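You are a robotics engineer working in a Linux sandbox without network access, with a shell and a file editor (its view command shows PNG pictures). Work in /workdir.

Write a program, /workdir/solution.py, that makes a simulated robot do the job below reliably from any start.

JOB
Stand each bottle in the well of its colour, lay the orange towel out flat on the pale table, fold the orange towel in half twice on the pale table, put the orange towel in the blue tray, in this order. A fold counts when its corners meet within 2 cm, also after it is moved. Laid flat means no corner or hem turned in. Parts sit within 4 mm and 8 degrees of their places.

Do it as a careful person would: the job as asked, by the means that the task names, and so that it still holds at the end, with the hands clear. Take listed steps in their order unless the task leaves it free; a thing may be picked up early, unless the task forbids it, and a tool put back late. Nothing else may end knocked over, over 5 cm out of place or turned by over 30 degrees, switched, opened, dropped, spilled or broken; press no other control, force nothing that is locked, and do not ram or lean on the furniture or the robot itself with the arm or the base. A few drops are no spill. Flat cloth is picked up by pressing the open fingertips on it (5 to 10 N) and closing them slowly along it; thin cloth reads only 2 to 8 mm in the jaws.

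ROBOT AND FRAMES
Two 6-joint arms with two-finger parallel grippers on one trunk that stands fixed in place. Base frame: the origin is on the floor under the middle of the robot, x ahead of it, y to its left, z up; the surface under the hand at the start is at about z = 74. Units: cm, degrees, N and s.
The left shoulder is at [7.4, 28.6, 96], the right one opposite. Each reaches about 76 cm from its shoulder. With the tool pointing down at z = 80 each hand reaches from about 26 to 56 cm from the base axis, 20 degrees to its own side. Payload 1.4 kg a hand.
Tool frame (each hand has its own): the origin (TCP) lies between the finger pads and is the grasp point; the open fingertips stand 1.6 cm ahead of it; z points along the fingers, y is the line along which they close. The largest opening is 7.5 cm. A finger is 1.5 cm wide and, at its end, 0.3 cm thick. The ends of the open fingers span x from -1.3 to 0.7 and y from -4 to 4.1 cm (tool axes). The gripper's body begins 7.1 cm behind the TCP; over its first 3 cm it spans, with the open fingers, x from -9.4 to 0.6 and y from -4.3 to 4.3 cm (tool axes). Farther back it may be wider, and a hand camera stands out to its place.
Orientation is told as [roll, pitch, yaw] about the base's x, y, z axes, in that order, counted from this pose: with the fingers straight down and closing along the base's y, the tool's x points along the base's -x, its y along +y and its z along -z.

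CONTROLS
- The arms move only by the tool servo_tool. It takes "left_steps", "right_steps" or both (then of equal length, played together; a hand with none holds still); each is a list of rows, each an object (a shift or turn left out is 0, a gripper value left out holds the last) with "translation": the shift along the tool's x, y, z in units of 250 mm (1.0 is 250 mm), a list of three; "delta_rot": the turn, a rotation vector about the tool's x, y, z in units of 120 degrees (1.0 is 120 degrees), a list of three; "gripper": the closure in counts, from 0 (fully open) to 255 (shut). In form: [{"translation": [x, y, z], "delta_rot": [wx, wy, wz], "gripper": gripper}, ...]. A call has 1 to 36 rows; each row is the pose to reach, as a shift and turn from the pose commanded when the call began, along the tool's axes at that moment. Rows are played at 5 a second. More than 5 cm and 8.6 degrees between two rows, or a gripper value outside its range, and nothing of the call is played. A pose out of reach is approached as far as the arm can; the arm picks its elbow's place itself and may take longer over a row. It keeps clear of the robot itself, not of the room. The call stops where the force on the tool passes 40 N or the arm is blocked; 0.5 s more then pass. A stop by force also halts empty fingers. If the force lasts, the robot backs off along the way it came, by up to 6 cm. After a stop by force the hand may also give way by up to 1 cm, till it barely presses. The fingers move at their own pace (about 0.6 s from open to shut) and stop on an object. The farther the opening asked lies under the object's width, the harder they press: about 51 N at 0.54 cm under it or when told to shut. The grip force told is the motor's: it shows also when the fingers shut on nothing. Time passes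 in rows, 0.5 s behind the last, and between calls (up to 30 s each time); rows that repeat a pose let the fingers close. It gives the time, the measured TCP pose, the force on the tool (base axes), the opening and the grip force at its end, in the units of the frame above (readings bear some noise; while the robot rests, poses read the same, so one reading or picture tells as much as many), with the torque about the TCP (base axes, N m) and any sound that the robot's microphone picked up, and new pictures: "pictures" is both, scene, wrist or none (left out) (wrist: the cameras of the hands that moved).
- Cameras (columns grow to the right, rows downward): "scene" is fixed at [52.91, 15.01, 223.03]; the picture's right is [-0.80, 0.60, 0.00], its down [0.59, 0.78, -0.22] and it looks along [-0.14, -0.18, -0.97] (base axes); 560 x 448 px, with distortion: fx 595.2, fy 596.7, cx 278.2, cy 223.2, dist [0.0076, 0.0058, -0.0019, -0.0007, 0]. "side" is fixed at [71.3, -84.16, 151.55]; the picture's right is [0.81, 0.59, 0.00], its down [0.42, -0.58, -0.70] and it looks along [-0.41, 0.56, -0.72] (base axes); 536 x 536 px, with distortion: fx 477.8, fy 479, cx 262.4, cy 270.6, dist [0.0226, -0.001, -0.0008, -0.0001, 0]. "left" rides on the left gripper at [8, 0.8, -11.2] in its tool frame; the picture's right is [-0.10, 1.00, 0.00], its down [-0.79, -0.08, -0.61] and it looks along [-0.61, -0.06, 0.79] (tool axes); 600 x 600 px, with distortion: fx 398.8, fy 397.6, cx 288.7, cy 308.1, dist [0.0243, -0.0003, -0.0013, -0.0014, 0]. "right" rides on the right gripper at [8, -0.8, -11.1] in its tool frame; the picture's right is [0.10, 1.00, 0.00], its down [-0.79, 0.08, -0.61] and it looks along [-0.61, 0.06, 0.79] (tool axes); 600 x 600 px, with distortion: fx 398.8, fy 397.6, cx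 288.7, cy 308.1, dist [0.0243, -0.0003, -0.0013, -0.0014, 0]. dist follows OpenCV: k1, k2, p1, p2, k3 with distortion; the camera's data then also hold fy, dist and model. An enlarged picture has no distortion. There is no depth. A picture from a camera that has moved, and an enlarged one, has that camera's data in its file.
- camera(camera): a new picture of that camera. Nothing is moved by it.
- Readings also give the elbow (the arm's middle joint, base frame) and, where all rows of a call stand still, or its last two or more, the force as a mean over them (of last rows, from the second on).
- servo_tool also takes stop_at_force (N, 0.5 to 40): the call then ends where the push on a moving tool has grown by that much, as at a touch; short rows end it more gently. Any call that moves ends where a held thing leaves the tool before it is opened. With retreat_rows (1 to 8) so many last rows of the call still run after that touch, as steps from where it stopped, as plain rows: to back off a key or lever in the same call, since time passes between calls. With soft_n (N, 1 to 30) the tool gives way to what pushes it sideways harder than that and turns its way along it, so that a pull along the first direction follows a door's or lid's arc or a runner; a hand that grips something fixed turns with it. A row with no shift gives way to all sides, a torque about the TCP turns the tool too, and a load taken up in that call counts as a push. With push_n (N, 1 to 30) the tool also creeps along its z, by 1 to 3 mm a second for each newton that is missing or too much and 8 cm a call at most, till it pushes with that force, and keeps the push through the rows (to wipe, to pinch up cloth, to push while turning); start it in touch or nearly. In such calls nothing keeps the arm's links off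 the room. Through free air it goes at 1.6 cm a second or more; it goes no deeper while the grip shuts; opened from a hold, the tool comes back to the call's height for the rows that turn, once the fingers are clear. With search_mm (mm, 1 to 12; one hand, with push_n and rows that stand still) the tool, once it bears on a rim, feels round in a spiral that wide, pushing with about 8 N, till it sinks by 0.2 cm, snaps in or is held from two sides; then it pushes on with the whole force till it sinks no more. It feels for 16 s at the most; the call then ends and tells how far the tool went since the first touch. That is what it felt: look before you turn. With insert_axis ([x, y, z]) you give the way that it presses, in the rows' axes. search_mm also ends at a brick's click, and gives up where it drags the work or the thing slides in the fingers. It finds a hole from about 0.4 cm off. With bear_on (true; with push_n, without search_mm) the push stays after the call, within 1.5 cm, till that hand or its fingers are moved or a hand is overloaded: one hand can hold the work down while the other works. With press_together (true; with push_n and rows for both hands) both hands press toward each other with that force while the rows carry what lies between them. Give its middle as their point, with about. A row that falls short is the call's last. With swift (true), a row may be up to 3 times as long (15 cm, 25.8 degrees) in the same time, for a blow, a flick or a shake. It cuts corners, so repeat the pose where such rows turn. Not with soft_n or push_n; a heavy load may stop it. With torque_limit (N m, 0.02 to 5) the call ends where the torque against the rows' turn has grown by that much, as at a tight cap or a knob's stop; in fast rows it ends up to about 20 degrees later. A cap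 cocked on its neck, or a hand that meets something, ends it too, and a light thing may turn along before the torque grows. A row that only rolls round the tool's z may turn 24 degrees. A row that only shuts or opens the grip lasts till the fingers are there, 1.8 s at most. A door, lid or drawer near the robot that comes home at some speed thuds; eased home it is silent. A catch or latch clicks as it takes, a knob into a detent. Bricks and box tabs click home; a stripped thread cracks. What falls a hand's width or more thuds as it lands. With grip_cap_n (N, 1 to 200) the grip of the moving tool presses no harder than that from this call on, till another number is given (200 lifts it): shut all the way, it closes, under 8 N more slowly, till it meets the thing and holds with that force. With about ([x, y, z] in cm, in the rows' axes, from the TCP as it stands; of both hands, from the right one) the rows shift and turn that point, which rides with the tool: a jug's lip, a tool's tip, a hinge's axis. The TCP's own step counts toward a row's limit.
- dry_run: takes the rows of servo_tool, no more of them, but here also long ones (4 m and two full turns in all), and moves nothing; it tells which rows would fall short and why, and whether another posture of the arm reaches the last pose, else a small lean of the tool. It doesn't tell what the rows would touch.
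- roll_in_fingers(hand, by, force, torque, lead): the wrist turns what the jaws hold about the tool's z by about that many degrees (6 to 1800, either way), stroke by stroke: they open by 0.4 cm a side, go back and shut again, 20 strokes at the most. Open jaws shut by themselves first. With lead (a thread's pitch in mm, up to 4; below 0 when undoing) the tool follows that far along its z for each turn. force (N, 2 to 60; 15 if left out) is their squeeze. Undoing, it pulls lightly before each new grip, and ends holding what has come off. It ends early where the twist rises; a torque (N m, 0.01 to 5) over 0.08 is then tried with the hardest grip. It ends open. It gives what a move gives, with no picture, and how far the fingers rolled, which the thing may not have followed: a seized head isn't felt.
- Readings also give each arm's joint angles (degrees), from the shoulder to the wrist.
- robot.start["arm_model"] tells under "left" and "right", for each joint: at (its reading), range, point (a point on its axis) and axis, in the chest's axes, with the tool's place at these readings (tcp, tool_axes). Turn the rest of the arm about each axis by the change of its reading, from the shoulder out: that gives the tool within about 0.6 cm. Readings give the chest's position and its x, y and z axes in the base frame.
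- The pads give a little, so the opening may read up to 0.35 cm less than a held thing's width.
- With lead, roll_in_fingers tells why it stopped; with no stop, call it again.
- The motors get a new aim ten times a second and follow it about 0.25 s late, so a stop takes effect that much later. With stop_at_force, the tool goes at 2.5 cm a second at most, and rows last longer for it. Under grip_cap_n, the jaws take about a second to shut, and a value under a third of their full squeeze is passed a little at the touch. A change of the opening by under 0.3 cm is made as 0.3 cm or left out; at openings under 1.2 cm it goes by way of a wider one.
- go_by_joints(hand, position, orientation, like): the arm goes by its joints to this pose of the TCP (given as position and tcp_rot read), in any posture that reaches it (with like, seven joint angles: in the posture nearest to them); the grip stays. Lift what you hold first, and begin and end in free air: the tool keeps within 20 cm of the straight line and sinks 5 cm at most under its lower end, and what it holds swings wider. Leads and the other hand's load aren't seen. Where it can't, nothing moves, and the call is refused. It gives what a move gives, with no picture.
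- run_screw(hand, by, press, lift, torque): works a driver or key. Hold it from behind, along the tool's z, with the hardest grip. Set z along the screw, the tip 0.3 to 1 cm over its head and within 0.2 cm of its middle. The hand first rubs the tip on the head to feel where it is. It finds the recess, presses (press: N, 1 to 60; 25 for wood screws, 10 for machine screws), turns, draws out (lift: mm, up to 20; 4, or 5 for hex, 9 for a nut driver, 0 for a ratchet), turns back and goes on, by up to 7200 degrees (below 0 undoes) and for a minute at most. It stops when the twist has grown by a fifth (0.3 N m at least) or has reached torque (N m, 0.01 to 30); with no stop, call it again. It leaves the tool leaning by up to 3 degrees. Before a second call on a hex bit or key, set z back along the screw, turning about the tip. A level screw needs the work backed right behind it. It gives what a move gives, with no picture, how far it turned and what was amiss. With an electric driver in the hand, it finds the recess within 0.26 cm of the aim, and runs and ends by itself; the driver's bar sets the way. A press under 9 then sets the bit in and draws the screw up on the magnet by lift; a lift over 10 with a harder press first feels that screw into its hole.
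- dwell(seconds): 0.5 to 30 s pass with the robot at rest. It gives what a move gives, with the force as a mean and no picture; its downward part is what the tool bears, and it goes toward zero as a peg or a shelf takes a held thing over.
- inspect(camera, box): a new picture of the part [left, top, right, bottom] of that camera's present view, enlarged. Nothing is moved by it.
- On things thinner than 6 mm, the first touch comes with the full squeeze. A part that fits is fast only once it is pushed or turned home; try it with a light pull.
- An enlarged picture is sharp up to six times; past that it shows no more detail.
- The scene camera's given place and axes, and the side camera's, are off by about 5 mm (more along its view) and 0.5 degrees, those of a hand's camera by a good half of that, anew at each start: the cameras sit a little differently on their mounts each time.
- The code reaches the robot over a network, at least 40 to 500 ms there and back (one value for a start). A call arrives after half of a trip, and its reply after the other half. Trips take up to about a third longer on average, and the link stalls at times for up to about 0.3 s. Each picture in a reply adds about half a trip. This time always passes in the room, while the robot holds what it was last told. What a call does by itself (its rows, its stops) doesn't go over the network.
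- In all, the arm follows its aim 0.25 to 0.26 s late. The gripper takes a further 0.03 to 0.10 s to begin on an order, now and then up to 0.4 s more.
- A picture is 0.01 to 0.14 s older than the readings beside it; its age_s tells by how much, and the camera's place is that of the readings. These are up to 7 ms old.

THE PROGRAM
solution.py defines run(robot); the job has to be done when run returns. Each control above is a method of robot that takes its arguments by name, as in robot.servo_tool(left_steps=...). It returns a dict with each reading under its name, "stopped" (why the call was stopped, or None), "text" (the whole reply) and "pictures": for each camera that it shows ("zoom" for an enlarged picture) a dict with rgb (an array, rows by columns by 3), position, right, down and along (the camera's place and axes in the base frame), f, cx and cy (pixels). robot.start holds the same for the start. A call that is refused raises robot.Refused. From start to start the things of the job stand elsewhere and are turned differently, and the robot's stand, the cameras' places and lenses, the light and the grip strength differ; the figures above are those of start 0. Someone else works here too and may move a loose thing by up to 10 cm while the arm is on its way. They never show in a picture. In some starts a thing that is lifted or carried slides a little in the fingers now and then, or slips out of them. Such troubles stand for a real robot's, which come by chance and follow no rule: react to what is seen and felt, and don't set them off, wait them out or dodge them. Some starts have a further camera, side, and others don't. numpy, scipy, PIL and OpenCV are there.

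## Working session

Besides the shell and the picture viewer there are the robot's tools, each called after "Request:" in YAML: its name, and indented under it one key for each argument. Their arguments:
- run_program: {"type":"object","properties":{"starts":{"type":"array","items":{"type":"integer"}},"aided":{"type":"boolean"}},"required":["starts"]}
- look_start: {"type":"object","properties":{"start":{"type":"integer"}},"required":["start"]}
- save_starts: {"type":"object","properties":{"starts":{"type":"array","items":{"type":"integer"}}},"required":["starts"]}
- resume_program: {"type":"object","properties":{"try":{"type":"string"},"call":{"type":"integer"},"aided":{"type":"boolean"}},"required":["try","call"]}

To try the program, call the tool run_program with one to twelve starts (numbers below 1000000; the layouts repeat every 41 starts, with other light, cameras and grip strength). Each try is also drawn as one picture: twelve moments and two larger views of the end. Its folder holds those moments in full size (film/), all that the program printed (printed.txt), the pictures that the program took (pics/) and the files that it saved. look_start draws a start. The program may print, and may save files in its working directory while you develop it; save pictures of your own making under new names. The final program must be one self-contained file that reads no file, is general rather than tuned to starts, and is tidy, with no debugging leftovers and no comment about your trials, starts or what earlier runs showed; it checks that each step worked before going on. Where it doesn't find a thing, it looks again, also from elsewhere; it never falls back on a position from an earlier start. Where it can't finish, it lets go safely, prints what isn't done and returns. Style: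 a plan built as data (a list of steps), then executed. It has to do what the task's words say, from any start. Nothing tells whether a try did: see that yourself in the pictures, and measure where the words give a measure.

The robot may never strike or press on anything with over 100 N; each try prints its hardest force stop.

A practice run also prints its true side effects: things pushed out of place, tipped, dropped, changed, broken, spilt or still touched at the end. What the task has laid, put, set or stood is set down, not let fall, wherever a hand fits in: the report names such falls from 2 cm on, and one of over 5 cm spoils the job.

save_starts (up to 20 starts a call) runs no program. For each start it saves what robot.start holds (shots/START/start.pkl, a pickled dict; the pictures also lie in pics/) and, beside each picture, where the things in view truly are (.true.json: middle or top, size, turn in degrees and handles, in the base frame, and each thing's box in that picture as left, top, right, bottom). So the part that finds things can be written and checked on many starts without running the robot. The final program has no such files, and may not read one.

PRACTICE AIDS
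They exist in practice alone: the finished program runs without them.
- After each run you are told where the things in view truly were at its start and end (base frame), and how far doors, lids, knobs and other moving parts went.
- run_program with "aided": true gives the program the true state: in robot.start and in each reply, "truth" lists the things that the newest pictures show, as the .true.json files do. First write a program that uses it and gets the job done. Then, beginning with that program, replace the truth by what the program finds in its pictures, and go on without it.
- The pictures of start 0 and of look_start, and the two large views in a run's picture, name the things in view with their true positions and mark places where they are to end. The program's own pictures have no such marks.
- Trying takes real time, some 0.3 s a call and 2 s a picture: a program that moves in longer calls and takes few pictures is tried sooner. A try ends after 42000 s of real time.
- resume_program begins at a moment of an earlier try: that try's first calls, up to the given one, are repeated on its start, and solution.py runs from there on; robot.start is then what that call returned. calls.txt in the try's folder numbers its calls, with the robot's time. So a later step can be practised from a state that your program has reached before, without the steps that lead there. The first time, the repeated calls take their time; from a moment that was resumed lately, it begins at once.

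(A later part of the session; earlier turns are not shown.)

```bash
cd /workdir
for d in runs/070_start* runs/071_start*; do awk -v d=$d '/LAID/{laid=$4} /TOWEL area/{t=$0} /TRUE/{c=$0} /STEP fold the towel in half 1/{sub(/.*TOWEL/,"",t); sub(/.*TRUE/,"",c); sub(/top.*/,"",c); print substr(d,6), $2, laid, substr(t,1,80), c}' $d/log.txt; done | sed 's/  */ /g' | cut -c1-220
```

```text
070_start1 197s] draw_out area 1346.83 at [ 43.4 -14.38] -1.05 sides [28.76 44.73 29.5 45.14] ragged 0. [ 20.7 -28.6 74.3 20.9 0.6 74.3 66.1 0.8 74.3 65.5 -28.9 74.3] 
070_start10 191s] draw_out area 1344.43 at [ 43.41 -12.43] -0.77 sides [28.7 45.02 29.32 45.02] ragged 0. [ 20.6 -26.8 74.3 21.1 2.2 74.3 66.4 1.1 74.3 65.7 -28.5 74.5] 
070_start11 192s] draw_out area 1351.44 at [ 44.01 -16.07] -2.92 sides [28.93 45.26 29.37 45.07] ragged 0. [ 20.8 -29.5 74.3 22.9 -0.5 74.4 68. -3.5 74.3 65.7 -32.8 74.6] 
070_start12 284s] draw_out area 1337.43 at [ 44.16 -14.26] -4.11 sides [28.96 44.74 29.51 44.78] ragged 0. [ 66.3 -30.8 74.5 68.2 -1.3 74.8 23.2 2. 74.3 21.4 -27.1 74.3] 
070_start13 203s] draw_out area 1337.55 at [ 43.7 -10.67] 2.54 sides [28.74 44.82 29.32 44.76] ragged 0.7 [ 22.1 -26.2 74.4 20.9 2.8 74.8 66. 4.7 74.3 67. -24.7 74.5] 
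070_start2 388s] draw_out area 1335.32 at [ 44.19 -16.51] -9.7 sides [29.04 44.74 29.09 44.5 ] ragged 0.6 [ 20. -26.4 74.3 24.2 2.5 74.8 68.6 -3.4 74.3 64.6 -32.3 74.3] 
070_start3 190s] draw_out area 1331.42 at [ 43.49 -15.74] -3.8 sides [28.5 44.81 29.3 44.96] ragged 0.8 [ 18. -29.4 74.3 22.1 -0.9 74.3 66.9 -4.8 74.3 63. -34.1 74.3] 
070_start4 310s] draw_out area 1329.25 at [ 43.93 -11.6 ] 0.66 sides [28.45 45.25 29.36 44.99] ragged 0.6 [ 67.5 -26.1 74.3 66.1 3.2 75.2 21.3 2.6 74.4 22.2 -26. 75.2] 
070_start5 249s] draw_out area 1347.24 at [ 44.45 -18.18] 3.35 sides [28.62 45.03 29.55 44.94] ragged 0.6 [ 22.8 -33.1 74.3 20.5 -4.5 74.3 65.6 -1.1 74.3 67.9 -30.6 74.3] 
070_start6 218s] draw_out area 1352.36 at [44.14 -7.99] -4.14 sides [29.14 44.77 29.34 45.24] ragged 0.69 [ 21.7 -20.6 74.4 23.5 8.4 74.7 68.8 5.5 74.3 66.4 -23.9 74.3] 
070_start7 198s] draw_out area 1342.06 at [ 43.1 -12.68] -0.53 sides [28.91 45.29 29.12 45.12] ragged 0. [ 19.5 -26.8 74.4 19.8 2.2 74.3 65.2 2.5 74.3 64.8 -27.1 74.3] 
070_start9 375s] draw_out area 1335.88 at [ 43.56 -18.18] -1.25 sides [28.36 44.78 29.27 44.98] ragged 0. [ 20.7 -32.3 74.3 21.7 -3.7 74.8 66.9 -4.4 75.2 65.6 -33.7 75.3] 
071_start1 398s] draw_out area 1343.95 at [ 43.49 -14.37] -0.03 sides [28.98 44.66 29.3 44.94] ragged 0. [ 20.9 -29.1 74.3 20.7 0.1 74.3 65.9 0.7 74.3 65.7 -28.8 74.3] 
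071_start10 388s] draw_out area 1347.94 at [42.62 -9.93] -0.83 sides [29.17 44.79 29.11 45.3 ] ragged 0.63 [ 19.6 -24.5 74.3 20.5 4.7 74.9 65.9 3.8 74.3 64.6 -25.7 74.6] 
071_start11 287s] draw_out area 1344.21 at [ 43.29 -14.34] 0.8 sides [29.04 44.58 29.36 44.79] ragged 0.68 [ 21.2 -29.5 74.3 21.4 -0.4 74.8 66.4 0.2 74.3 65.7 -29.2 74.3] 
071_start13 400s] draw_out area 1334.67 at [ 42.98 -12.38] -0.13 sides [28.36 43.83 29.31 44.92] ragged 1. [ 21.2 -26.7 74.4 20.8 1.9 74.9 66. 2. 74.3 65.2 -27.4 74.5] 
071_start4 385s] draw_out area 1345.19 at [ 43.68 -12.7 ] -0.84 sides [28.92 45.06 29.54 44.82] ragged 0. [ 21.4 -26.9 74.3 21.6 2.1 74.3 66.6 1.9 74.3 66.8 -27.6 74.3] 
071_start5 451s] draw_out area 1330.43 at [ 43.18 -15.44] -0.63 sides [28.83 45. 29.32 44.85] ragged 0. [ 20.3 -29.6 74.3 20.6 -0.4 74.3 65.6 0.3 74.3 65.6 -29.3 74.3] 
071_start6 459s] draw_out area 1347.09 at [44.5 -7.6] -2.31 sides [28.64 44.79 29.56 45.29] ragged 0.72 f [ 22.4 -20.9 74.3 23.7 7.8 74.8 69.1 6.8 74.3 67.2 -22.7 74.3] 
071_start7 528s] draw_out area 1346.74 at [43.22 -5.66] -1.1 sides [29.08 45.1 29.31 45.43] ragged 0.62 [ 64.9 -20.5 74.3 65.3 9. 74.8 19.7 9.9 74.3 19.9 -19.5 75. ] 
```

```bash
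cd /workdir && python3 - <<'E'
import sys,re; sys.path.insert(0,'dev')
from ed import *
for f in ('plan_middle','take_middle','halve_towel','quarter_towel'): fn('p8_towel',f,'')
p='src/p8_towel.py';s=open(p).read()
a=s.index('# Speed, rest and places (ahead, height, lean) that lay the towel down when it hangs by its middle.');b=s.index('def plan_slide')
s=s[:a]+'''# A fold lifts so many layers, with pinches (depth, opening, tilt) that are set in from the sides.
# The hands rise to the places (ahead, height) of lift, then follow arc to where the far edge is,
# and end short of it and to its left.
Fold = namedtuple("Fold", "layers pinch insets lift arc short aside")
# The second fold leaves the inner layers too long by the way round its crease. The first one is laid
# aside by half of that, so that both pairs of corners share it.
FIRST_FOLD = Fold(1, (4.6, 6.7, 3.0), (-2.7, 2.7), [(0.7, 8), (1, 20)],
                  [(-18, 16), (-9, 13.5), (-3, 6.5)], (0.3, 0.3), 1.0)
SECOND_FOLD = Fold(2, (4.6, 6.7, 6.5), (-2.8, 2.5), [(2, 6), (6, 8.5)],
                   [(-10, 10.5), (-5, 8.5), (-2, 4.5)], (0.2, 0.4), -0.35)
TUNE = dict(bite=2.0, high=12, aside=-0.5)


'''+s[b:]
open(p,'w').write(s)
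fn('p8_towel','take_layers','''
def edge_pinches(fold, corners):
    """The pinches at the towel's near corners, and the motion that takes each to the fold's end."""
    near, (depth, opening, tilt), pinches, then = edge_between(*corners[:2]), fold.pinch, {}, {}
    for hand, corner, inset, pitch in zip(HANDS, corners, fold.insets, (20, 0)):
        anchor = corner + near.R @ [depth, inset, fold.layers * LAYER]
        pinches[hand] = Pinch(anchor, bearing(near.R[:, 0]), opening, tilt)
        end = Pose(anchor + near.R @ [51.5 - near.p[0] - depth, 0, 2], near.R @ turn("y", -pitch))
        then[hand] = joined(end, inverted(Pose(anchor, near.R)))
    return pinches, then


def fold_over(rig, room, fold):
    """Lay the towel's near edge on its far one.

    The hands turn about the line between them only, or the edge would go slack and ruck up.
    """
    sheet, obstacles, height = fit_sheet(room.towel), room.obstacles(), fold.layers * LAYER
    near, width = edge_between(*sheet.corners[:2]), max(sheet.sides[0], sheet.sides[2] - 0.5)
    pinches, then = edge_pinches(fold, sheet.corners)
    poses, pinned = take_corners(rig, room, sheet.corners, pinches, then, 1.5)
    dbg("layers", [a.opening for a in rig.arms.values()], [(pinned[h] - c) @ near.R for h, c in zip(HANDS, sheet.corners)])  #dbg
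    if min(arm.opening for arm in rig.arms.values()) < 0.42 * (fold.layers - 1):
        raise Trouble("a layer of the towel was left behind")
    held, span = edge_between(*pinned.values()), norm(pinned["left"] - pinned["right"]) + 0.3
    room.laid = "folded"

    def arc(line, places):
        return [({hand: Pose(placed(line, [ahead, side * span / 2, rise]), line.R @ held.R.T @ poses[hand].R)
                  for hand, side in HANDS.items()}, 5) for ahead, rise in places]

    carry(rig, arc(held, fold.lift), obstacles, 0.03, speed=12)
    view = rig.look(placed(near, rectangle(30, 38) + [26, 0, 0]))
    far = find_far_edge(find_towel(view, partial(behind_arms, rig), height), near, sheet.sides[2] + 0.3)
    dbg("far edge", far.p, local(edge_between(*sheet.corners[[3, 2]]), far.p), bearing(far.R[:, 0]) - bearing(sheet.corners[3] - sheet.corners[2]) + 90)  #dbg
    dbg_side(rig, 18)  #dbg
    end = edge_between(*(
        placed(far, (pinned[hand] - corner) @ near.R * [-1, 1, 0] + [-short, side * width / 2 + fold.aside, 0])
        for (hand, side), corner, short in zip(HANDS.items(), sheet.corners, fold.short)))
    carry(rig, arc(end, fold.arc), obstacles, 0.03, speed=10)
    carry(rig, arc(end, [(0, 0.8 + 2 * height)]), obstacles, 0.03, speed=5)
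    dbg_hold(rig, True)  #dbg
    let_go(rig, dict.fromkeys(HANDS, far.R[:, 0]), obstacles, (2.2, 3.3))
    room.packet_facing = 0.0
    survey_towel(rig, room, 2 * height)


def halve_towel(rig, room):
    sheet = fit_sheet(room.towel)
    pinches, then = edge_pinches(FIRST_FOLD, sheet.corners)
    dbg("halve", plan_pinches(rig, pinches, room.obstacles(), 1.5, then, play=5)[0], sheet.corners[:2, 0])  #dbg
    if plan_pinches(rig, pinches, room.obstacles(), 1.5, then, play=5)[0] > 40:
        slide_towel(rig, room, sheet.pose, [0], [23.5, 22.5], [((ahead, 10), (ahead, -10)) for ahead in (13, 9)])
        survey_towel(rig, room)
    else:
        fold_over(rig, room, FIRST_FOLD)


def quarter_towel(rig, room):
    fold_over(rig, room, SECOND_FOLD)
''')
E
grep -n "OWN_BODY" src/*.py | head -5; grep -n "^OWN_BODY" -A6 src/p2_reach.py; grep -n "def awkwardness" -A22 src/p2_reach.py; grep -n "def tightness" -A6 src/p2_reach.py
python3 dev/build.py tv
cat > dev/w5.py <<'E'
import sys,os; sys.path.insert(0,'/workdir/dev');os.chdir('/tmp')
from b1 import *
for s in (1,3,6,9):
    room=true_room(s);room.bottles={c:room.over_well(c,-WELL_DEPTH) for c in COLOURS};rig=Rig(Fake(s));gap,lane=plan_lane(room.obstacles());print(s,lane.p)
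    for pinch in ((4.6,6.7,3),(4.0,5.6,3),(4.6,6.0,0),(4.8,4.0,0)):
        o=[]
        for x in (19,20,21,22,23,24):
            c=placed(Pose(at_height([x,lane.p[1]],74),lane.R),np.array([[0,14.5,0],[0,-14.5,0],[45,-14.6,0],[45,14.6,0]]))
            p,t=edge_pinches(FIRST_FOLD._replace(pinch=pinch),c);o.append(plan_pinches(rig,p,room.obstacles(),1.5,t,play=5)[0])
        print('  ',pinch,np.array(o))
E
OMP_NUM_THREADS=1 python3 dev/w5.py
```

```text
src/p2_reach.py:16:OWN_BODY = [Box(frame([0, 0, 82.5], 0), np.array([16.7, 60, 3.7]), 0),
src/p2_reach.py:51:    gaps = [box_distance(box, centres) - radii for box in OWN_BODY + obstacles]
src/p7_cloth.py:7:PLATE_BERTH = OWN_BODY[0]._replace(rounding=1.5)
16:OWN_BODY = [Box(frame([0, 0, 82.5], 0), np.array([16.7, 60, 3.7]), 0),
17-            Box(frame([-6, 0, 125], 0), np.array([4, 3, 40]), 2),
18-            Box(frame([-20, 46, 120], 0), np.array([20, 6, 30]), 0)]
19-ARM_RADIUS = 4.6
20-# Distance from the fingertip, and the finger's breadth and thickness there.
21-FINGER_SHAPE = [(0.15, 1.5, 0.3), (1, 1.9, 0.45), (2, 2.4, 0.7), (3, 3.5, 1), (4, 4.8, 1.4),
22-                (5.5, 7, 2.2)]
72:def awkwardness(rig, hand, poses, obstacles, opening=None, other=None):
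73-    """A cost for each pose that rises near obstacles and the joints' ends, to infinity."""
74-    slack = rig.arms[hand].slack(poses)
75-    cost = np.where(slack > 1.5, 4 * np.clip(1 - slack / 14, 0, 1) ** 2, np.inf)
76-    fit = np.isfinite(cost)
77-    if fit.any():
78-        cost[fit] += tightness(clearance(hand, chosen(poses, fit), obstacles, opening, other))
79-    return cost
80-
81-
82-def swing(hand, a, b, count):
83-    """Waypoints from pose a to pose b, with all joints turning evenly."""
84-    return [forward(hand, q)
85-            for q in np.linspace(inverse(hand, a), inverse(hand, b), count + 1)[1:]]
86-
87-
88-def route(rig, hand, goal, obstacles):
89-    """Six waypoints that take a raised hand to a raised goal, clear of the obstacles."""
90-    arm = rig.arms[hand]
91-    straight = arm.between(arm.aim, goal, np.arange(1, 7) / 6)
92-    ends = inverse(hand, stacked([arm.aim, goal]))
93-    ways = [swing(hand, arm.aim, goal, 6), [chosen(straight, k) for k in range(6)]]
94-    for facing in (-20 * HANDS[hand], ends[:, 0].mean()):
68:def tightness(gap):
69-    return np.where(gap > 0.15, 5 * np.clip(1 - gap / 2.5, 0, 1) ** 2, np.inf)
70-
71-
72-def awkwardness(rig, hand, poses, obstacles, opening=None, other=None):
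73-    """A cost for each pose that rises near obstacles and the joints' ends, to infinity."""
74-    slack = rig.arms[hand].slack(poses)
2598 lines
1 [ 23.  -14.5  74. ]
   (4.6, 6.7, 3) [ inf  inf  inf  inf 9.07 3.46]
   (4.0, 5.6, 3) [ inf  inf  inf  inf 5.77 1.74]
   (4.6, 6.0, 0) [ inf  inf  inf 8.69 3.09 0.62]
   (4.8, 4.0, 0) [ inf  inf 3.01 0.54 0.33 0.33]
3 [ 23.8 -16.5  74. ]
   (4.6, 6.7, 3) [ inf  inf  inf  inf  inf 4.84]
   (4.0, 5.6, 3) [  inf   inf   inf   inf 14.43  3.14]
   (4.6, 6.0, 0) [ inf  inf  inf  inf 4.72 2.02]
   (4.8, 4.0, 0) [ inf  inf 4.95 2.09 0.75 0.33]
6 [24.6 -3.5 74. ]
   (4.6, 6.7, 3) [inf inf inf inf inf inf]
   (4.0, 5.6, 3) [  inf   inf   inf   inf   inf 12.56]
   (4.6, 6.0, 0) [ inf  inf  inf  inf  inf 4.93]
   (4.8, 4.0, 0) [  inf   inf 42.11  5.5   2.41  1.29]
9 [ 23.  -17.5  74. ]
   (4.6, 6.7, 3) [ inf  inf  inf  inf 8.56 2.91]
   (4.0, 5.6, 3) [ inf  inf  inf  inf 5.34 1.28]
   (4.6, 6.0, 0) [ inf  inf  inf 8.56 2.93 0.46]
   (4.8, 4.0, 0) [ inf  inf 3.03 0.54 0.33 0.33]
```

```bash
cd /workdir && python3 - <<'E'
import sys,re; sys.path.insert(0,'dev')
from ed import *
fn('p8_towel','halve_towel','''
def halve_towel(rig, room):
    """Fold the flat towel, or first slide it away from the robot if the hands need the room."""
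    sheet = fit_sheet(room.towel)
    if sheet.corners[:2, 0].min() > 23.8:
        fold_over(rig, room, FIRST_FOLD)
    else:
        slide_towel(rig, room, sheet.pose, [0], [24.7],
                    [((ahead, 10), (ahead, -10)) for ahead in (7, 4, 1)])
        survey_towel(rig, room)
''')
sub('p8_towel','[(0.7, 8), (1, 20)]','[(0, 9), (-3.5, 20)]')
sub('p9_job','is_halved, recover_towel, 8,','is_halved, recover_towel, 16,')
sub('p8_towel','(20.0, 23.8), (11.5, 16.5)','(20.0, 23.8), (11.5, 16.9)')
s=open('dev/w1.py').read()
s=s.replace("room.towel=sheet(Pose(placed(lane,[20.2,0,0]),lane.R),44.8,29.8);do('fold1',lambda:halve_towel(rig,room))","room.towel=sheet(Pose(placed(lane,[20.2,0,0]),lane.R),44.8,29.8);do('fold1',lambda:halve_towel(rig,room));room.towel=sheet(Pose(placed(lane,[24.7,0,0]),lane.R),44.8,29.3);do('fold1',lambda:halve_towel(rig,room))")
s=s.replace("44 if w==TOWEL_WIDTH else 39 if near.R[0,0]<0 else 30","30.5 if w>26 else 30").replace("do('ease',lambda:ease_top_layer(rig,room));","").replace("lane,[19,0,0]),lane.R),22.2,29.8)","lane,[21,0,0]),lane.R),22.2,29.8)")
open('dev/w1.py','w').write(s)
E
python3 dev/build.py tv; ONLY=fold1,turn,fold2 dev/w.sh
```

```text
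2598 lines
```

```bash
cd /workdir && cat src/p5_bottles.py
```

```text
# ---------------------------------------------------------------- bottles

BOTTLE_SQUEEZE = 40
PAD = np.array([0.0, 0.0, 0.8])
YAWS = np.arange(0, 360, 15)

# The hand, the tool's pose in the bottle's frame, the jaws' opening and where the bottle goes.
Transfer = namedtuple("Transfer", "hand grip opening place")
Held = namedtuple("Held", "hand colour grip")


def joined(a, b):
    """Pose b, given in the frame of pose a, in the base frame."""
    return Pose(a.p + (a.R @ b.p[..., None])[..., 0], a.R @ b.R)


def inverted(pose):
    return Pose(-pose.p @ pose.R, pose.R.T)


def grip_at(height, R):
    return Pose(height * UP - R @ PAD, R)


def aloft(pose):
    return Pose(at_height(pose.p, TRAVEL_Z + 2.5), pose.R)


def search_table(rig, room):
    """Find the wall and the towel; gives points that take in the bottles and their holder."""
    clear_view(rig, Grid((17, -15), (55, 55), 4).points(), room.obstacles())
    view, points = rig.look(TABLE.corners()), TABLE.points()
    room.wall = room.wall or find_wall(view)

    def where(mask):
        return points[morph(mask_from_above(view, mask, TABLE), cv2.MORPH_OPEN, 2)][::7]

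    room.cloth = where(coloured(view, "orange") & broad_patches(view, "orange"))
    white = (norm(tint(view)) < 0.12) & (view.rgb[..., 1] * view.balance[1] > 100)
    things = where(np.any([coloured(view, colour) for colour in COLOURS] + [white], axis=0)
                   & ~broad_patches(view, "pale blue"))
    things = things[np.all((things[:, :2] > [16, -35]) & (things[:, :2] < 72), axis=1)
                    & (local(room.wall, things)[:, 1] < -0.8) & ~behind_arms(rig, things)]
    if not len(things):
        raise Trouble("the bottles are not in sight")
    return (things[:, None] + circle(5, count=8)).reshape(-1, 3)


def survey_bench(rig, room):
    """Find the holder, the board and the bottles in a scene view."""
    raise_hands(rig, room.obstacles())
    if len(room.bottles) < len(COLOURS):
        extent = search_table(rig, room)
    else:
        extent = np.vstack([bottle.p + circle(11, count=8) for bottle in room.bottles.values()]
                           + [placed(room.holder.pose, rectangle(34, 16))])
    clear_view(rig, extent[extent[:, 0] > 16], room.obstacles())
    view = rig.look(extent)
    room.bottles = {}
    room.holder = find_holder(view)
    room.board = find_board(view, room.holder)
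    for colour in COLOURS:
        if not room.held or colour != room.held.colour:
            with contextlib.suppress(Trouble):
                room.bottles[colour] = find_bottle(view, room, colour)


def reach_cost(rig, hand, poses, obstacles, opening):
    """The cost of coming down to these poses from above."""
    rise = aloft(poses).p - poses.p
    return sum(weight * awkwardness(rig, hand, shifted(poses, share * rise), obstacles, opening)
               for share, weight in ((0, 1), (0.35, 0.2), (1, 0.5)))


def plan_transfer(rig, room, colour, leans, spins, height, places, place_costs=0.0):
    """The cost of the easiest way to take a bottle to one of these places, and that way."""
    obstacles, openings, plans = room.obstacles(but=[colour]), (5.0, 3.8), []
    for hand, lean in itertools.product(HANDS, leans):
        grips = grip_at(height, attitude(spins, lean))
        picks = joined(room.bottles[colour], grips)
        taking = np.array([reach_cost(rig, hand, picks, obstacles, opening) + 5 - opening
                           for opening in openings])
        if np.isinf(taking.min()):
            continue
        ends = joined(places, chosen(grips, 0))
        total = (taking[..., None] + reach_cost(rig, hand, ends, obstacles, 3.9) + place_costs
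                 + (norm(inverse(hand, picks)[:, None] - inverse(hand, ends)) / 200) ** 2)
        wide, k, m = np.unravel_index(total.argmin(), total.shape)
        place = joined(chosen(ends, m), inverted(chosen(grips, k)))
        plans.append((total.min() + ((lean - np.median(leans)) / 25) ** 2 + 2 * (hand == "right"),
                      Transfer(hand, chosen(grips, k), openings[wide], place)))
    return min(plans, key=lambda plan: plan[0], default=(np.inf, None))


def dark(view):
    return morph((view.rgb * view.balance).max(-1) < 75, cv2.MORPH_OPEN, 2)


def see_bottle(view, room, colour):
    """The misfit and the pose of a resting bottle in a hand camera's view."""
    guess = room.bottles[colour]
    region = np.vstack([circle(BOTTLE_RADIUS + 3, z) for z in (-2, BOTTLE_HEIGHT + 2)])
    mask = bottle_mask(view, colour, room.holder, placed(guess, region))
    others = [morph(coloured(view, other), cv2.MORPH_OPEN, 7) for other in COLOURS if other != colour]
    misfit, seen = refit_bottle(view, mask, guess, np.any([dark(view) & ~mask] + others, axis=0))
    dbg("before grip", colour, misfit, seen.p - guess.p); dbg_bottle(view, mask, seen, room)  #dbg
    return misfit, seen


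def holds_bottle(rig, room):
    return bool(room.held) and 2.3 < rig.arms[room.held.hand].opening < 3.2


def fetch_bottle(rig, room, colour, transfer):
    """Pick a bottle up and bring it high over its place."""
    hand, bottle = transfer.hand, room.bottles[colour]
    make_way(rig, opposite(hand), room.obstacles())
    pick = joined(bottle, transfer.grip)
    approach(rig, {hand: aloft(pick)}, room.obstacles(), opening=transfer.opening)
    if not rig.arms[hand].camera.shows(local(aloft(pick), placed(bottle, BOTTLE)), 25).all():
        rig.go(hand, shifted(pick, (5.5 if stands(bottle) else 3.5) * UP))
    misfit, seen = see_bottle(rig.hand_view(hand), room, colour)
    pick = joined(seen, transfer.grip)
    gap = clearance(hand, pick, room.obstacles(but=[colour]), transfer.opening)
    if misfit > 0.6 or norm(seen.p - bottle.p) > 3 or min(gap + 0.5, rig.arms[hand].slack(pick)) < 0:
        raise Trouble(f"the {colour} bottle is not where it was")
    descend(rig, hand, pick, 0.3)
    rig.set_jaws([hand], 0.0, rest=2, grip_cap_n=BOTTLE_SQUEEZE)
    if rig.arms[hand].opening > 2.9:
        rig.call("dwell", seconds=0.7)
    room.held = Held(hand, colour, joined(inverted(seen), rig.arms[hand].pose))
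    if not holds_bottle(rig, room):
        raise Trouble(f"the {hand} hand missed the {colour} bottle")
    del room.bottles[colour]
    rig.go(hand, shifted(pick, 1.5 * UP), aloft(pick))
    approach(rig, {hand: aloft(joined(transfer.place, transfer.grip))}, room.obstacles())


def held_pose(rig, room):
    if not holds_bottle(rig, room):
        raise Trouble(f"the {room.held.colour} bottle has left the {room.held.hand} hand")
    return joined(rig.arms[room.held.hand].pose, inverted(room.held.grip))


def lower_bottle(rig, room, place, up):
    """Lower the held bottle to the level of a place or to a touch; gives how far it stays above."""
    hand, arm = room.held.hand, rig.arms[room.held.hand]
    above = (held_pose(rig, room).p - place.p) @ up
    for level in np.linspace(above, -0.1, 2 + int(max(above, 0) / 1.6))[1:]:
        stopped = rig.move({hand: [shifted(arm.aim, (level - above) * up)]}, speed=3, loaded=True)
        above = (held_pose(rig, room).p - place.p) @ up
        dbg("lowered", level, local(place, held_pose(rig, room).p))  #dbg
        if above > level + (0.25 if arm.force[2] > 7 else 0.45):
            if not stopped:
                rig.move({hand: [shifted(arm.aim, (above - level - 0.1) * up)]}, loaded=True)
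            break
    return above


def release_bottle(rig, room, place):
    hand, room.bottles[room.held.colour] = room.held.hand, place
    rig.set_jaws([hand], 3.9, grip_cap_n=200, loaded=True)
    room.held = None
    rig.move({hand: [shifted(rig.arms[hand].aim, z * UP) for z in (1.5, 4.5)]})
    raise_hands(rig, room.obstacles(), [hand])


def set_bottle_down(rig, room, place):
    descend(rig, room.held.hand, shifted(joined(place, room.held.grip), 1.2 * UP), 0.5)
    lower_bottle(rig, room, place, UP)
    release_bottle(rig, room, place)


def sight_well(rig, room):
    """Fit the holder in the hand's camera, from where the hand and its load do not hide the well."""
    hand, colour, _ = room.held
    view, start = rig.hand_view(hand), rig.arms[hand].aim
    shifts = combinations(*[(0, -3, 3, -6, 6, -9, 9)] * 2, (0, 5)).T
    ring = placed(room.over_well(colour, 0), circle(RING_RADIUS))
    load = np.vstack([placed(held_pose(rig, room), BOTTLE), rig.arms[hand].tip])
    rows = view.pixel(ring - shifts[:, None])[..., 1]
    seen = (view.shows(ring - shifts[:, None], 10) & (rows < view.pixel(load)[:, 1].min())).mean(1)
    if seen[0] < 0.6:
        poses = Pose(start.p + shifts, np.tile(start.R, (len(shifts), 1, 1)))
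        cost = awkwardness(rig, hand, poses, room.obstacles(), 3.0) + norm(shifts) - 40 * seen
        rig.go(hand, chosen(poses, cost.argmin()))
        view = rig.hand_view(hand)
        rig.go(hand, start)
    room.holder = fit_holder(view, room.holder)


def insert_bottle(rig, room, colour):
    """Take a standing bottle to its well, and see that it stands there."""
    over_well = partial(room.over_well, colour)
    cost, transfer = plan_transfer(rig, room, colour, range(-50, 51, 10), YAWS, 4.4,
                                   stacked([over_well(-WELL_DEPTH, yaw) for yaw in YAWS]))
    if np.isinf(cost):
        raise Trouble(f"no grip takes the {colour} bottle to its well")
    hand, arm = transfer.hand, rig.arms[transfer.hand]
    facing = bearing(transfer.place.R[:, 0] @ room.holder.pose.R)
    dbg("INSERT", colour, cost, hand, transfer.grip.R[:, 2], transfer.opening)  #dbg
    fetch_bottle(rig, room, colour, transfer)
    sight_well(rig, room)
    descend(rig, hand, joined(over_well(1.2, facing), room.held.grip), 0.5)
    with contextlib.suppress(Trouble):
        room.holder = fit_holder(rig.hand_view(hand), room.holder)
    rig.settle(hand, joined(over_well(0.6, facing), room.held.grip), 0.1)
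    dbg("aligned", local(over_well(0), held_pose(rig, room).p))  #dbg
    seat, up = over_well(-WELL_DEPTH), room.holder.pose.R[:, 2]
    if lower_bottle(rig, room, seat, up) > 0.8:
        rig.move({hand: [arm.aim]}, rest=2, push_n=6, search_mm=6,
                 insert_axis=(-up @ arm.aim.R).tolist())
        dbg("SEARCHED", local(over_well(0), held_pose(rig, room).p))  #dbg
    if local(seat, held_pose(rig, room).p)[2] > 1.6:
        raise Trouble(f"the {colour} bottle does not go into its well")
    release_bottle(rig, room, seat)
    if not shows_seated(rig.hand_view(hand), room, colour):
        survey_bench(rig, room)


def free_places(room, colour, near, upright):
    """Poses in which a bottle can be put down with room around it, and a cost for each."""
    radius = BOTTLE_RADIUS if upright else BOTTLE_HEIGHT / 2
    spots = Grid((23, -6), (52, 56), 3).points().reshape(-1, 3)
    grounds = room.ground(spots[:, None] + circle(radius + 1.2, count=12))
    spots = at_height(spots, grounds[:, 0])
    gap = np.min([box_distance(box, spots + 2 * UP) for box in room.obstacles(but=[colour, "board"])]
                 + [room.off_towel(spots)], axis=0)
    cost = 4 * np.clip(1 - (gap - radius) / 7, 0, 1) ** 2 + (norm(spots - near) / 40) ** 2
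    fit = (np.ptp(grounds, axis=1) == 0) & (gap > radius + 1.5)
    spot, yaw = combinations(np.flatnonzero(fit), YAWS[::2]).astype(int)
    if upright:
        return Pose(spots[spot], turn_by(yaw[:, None] * UP)), cost[spot]
    return lying_pose(spots[spot], yaw), cost[spot]


def park_bottle(rig, room):
    """Put the held bottle down on a free place."""
    (hand, colour, grip), now = room.held, held_pose(rig, room)
    places, costs = free_places(room, colour, now.p, stands(now))
    costs += reach_cost(rig, hand, joined(places, grip), room.obstacles(), 3.9)
    if np.isinf(costs.min()):
        raise Trouble(f"there is no place to put the {colour} bottle down")
    place = chosen(places, costs.argmin())
    approach(rig, {hand: aloft(joined(place, grip))}, room.obstacles())
    set_bottle_down(rig, room, place)


def part_bottles(rig, room, colour):
    """Open the fingers in the groove between a lying bottle and its neighbour."""
    middles = {name: placed(bottle, 3 * UP) for name, bottle in room.bottles.items()
               if not stands(bottle)}
    pair = sorted(middles, key=lambda name: norm(middles[name] - middles[colour]))[:2]
    groove = np.mean([middles[name] for name in pair], axis=0) + 1.05 * UP
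    flip, lean = combinations((0, 180), range(-40, 41, 10))
    poses = tip_pose(groove, attitude(bearing(room.bottles[colour].R[:, 2]) + flip, lean))
    costs = {hand: awkwardness(rig, hand, poses, room.obstacles(but=pair), 3.0) + (lean / 25) ** 2
             for hand in HANDS}
    hand = min(HANDS, key=lambda name: costs[name].min())
    if not 2 < norm(middles[pair[0]] - middles[pair[-1]]) < 4.8 or np.isinf(costs[hand].min()):
        raise Trouble(f"the {colour} bottle lies where no hand can take it")
    pose = chosen(poses, costs[hand].argmin())
    make_way(rig, opposite(hand), room.obstacles())
    approach(rig, {hand: aloft(pose)}, room.obstacles(), opening=0.0)
    descend(rig, hand, shifted(pose, 1.2 * UP), 0.2)
    pose = shifted(rig.arms[hand].aim, -1.2 * UP)
    rig.go(hand, pose, opening=[0, 0, 1.3, 1.7, 2.1, 2.5, 2.9], loaded=True)
    rig.hand_view(hand)  #dbg
    rig.go(hand, aloft(pose))
    survey_bench(rig, room)


def plan_righting(rig, room, colour):
    """How to stand a lying bottle on a free place, or else lay it where that can be done."""
    def best(leans, height, places, costs):
        few = np.argsort(costs)[:900]
        return min((plan_transfer(rig, room, colour, sign * leans, [spin], height,
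                                  chosen(places, few), costs[few])
                    for sign, spin in ((1, 0), (-1, 180))), key=lambda plan: plan[0])

    near = room.bottles[colour].p
    cost, transfer = best(np.arange(36, 61, 6), 4.4, *free_places(room, colour, near, True))
    if cost < 12:
        return cost, transfer
    places, costs = free_places(room, colour, near, False)
    later = np.min([reach_cost(rig, hand, joined(places, grip_at(4.4, R)),
                               room.obstacles(but=[colour]), 5.0) + (hand == "right")
                    for hand in HANDS for R in (attitude(0, 54), attitude(180, -48))], axis=0)
    return best(np.arange(60, 121, 15), 3.0, places, costs + 2 * later)


def seat_bottle(rig, room, colour):
    """Stand a bottle in its well, by way of other places if it lies."""
    for _ in range(4):
        if colour not in room.bottles:
            raise Trouble(f"the {colour} bottle is not in sight")
        if stands(room.bottles[colour]):
            insert_bottle(rig, room, colour)
            return
        cost, transfer = plan_righting(rig, room, colour)
        if np.isinf(cost):
            dbg("PART", colour)  #dbg
            part_bottles(rig, room, colour)
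        else:
            dbg("STAND", colour, cost, transfer.hand, transfer.grip.R[:, 2], transfer.opening, transfer.place.p, stands(transfer.place))  #dbg
            fetch_bottle(rig, room, colour, transfer)
            set_bottle_down(rig, room, transfer.place)


def all_seated(room):
    return all(map(room.seated, COLOURS))


def seat_next_bottle(rig, room):
    """A well by the wall comes first, then standing bottles, then those with few neighbours."""
    def rank(colour):
        bottle = room.bottles.get(colour)
        if not bottle:
            return 9
        if local(room.wall, room.over_well(colour, 0).p)[1] > -7.5:
            return -1
        return 0 if stands(bottle) else sum(norm(other.p - bottle.p) < 4.5
                                            for other in room.bottles.values())

    colour = min(itertools.filterfalse(room.seated, COLOURS),
                 key=lambda colour: (room.tries[colour] // 2, rank(colour)))
    room.tries[colour] += 1
    seat_bottle(rig, room, colour)
    if all_seated(room):
        survey_bench(rig, room)
```

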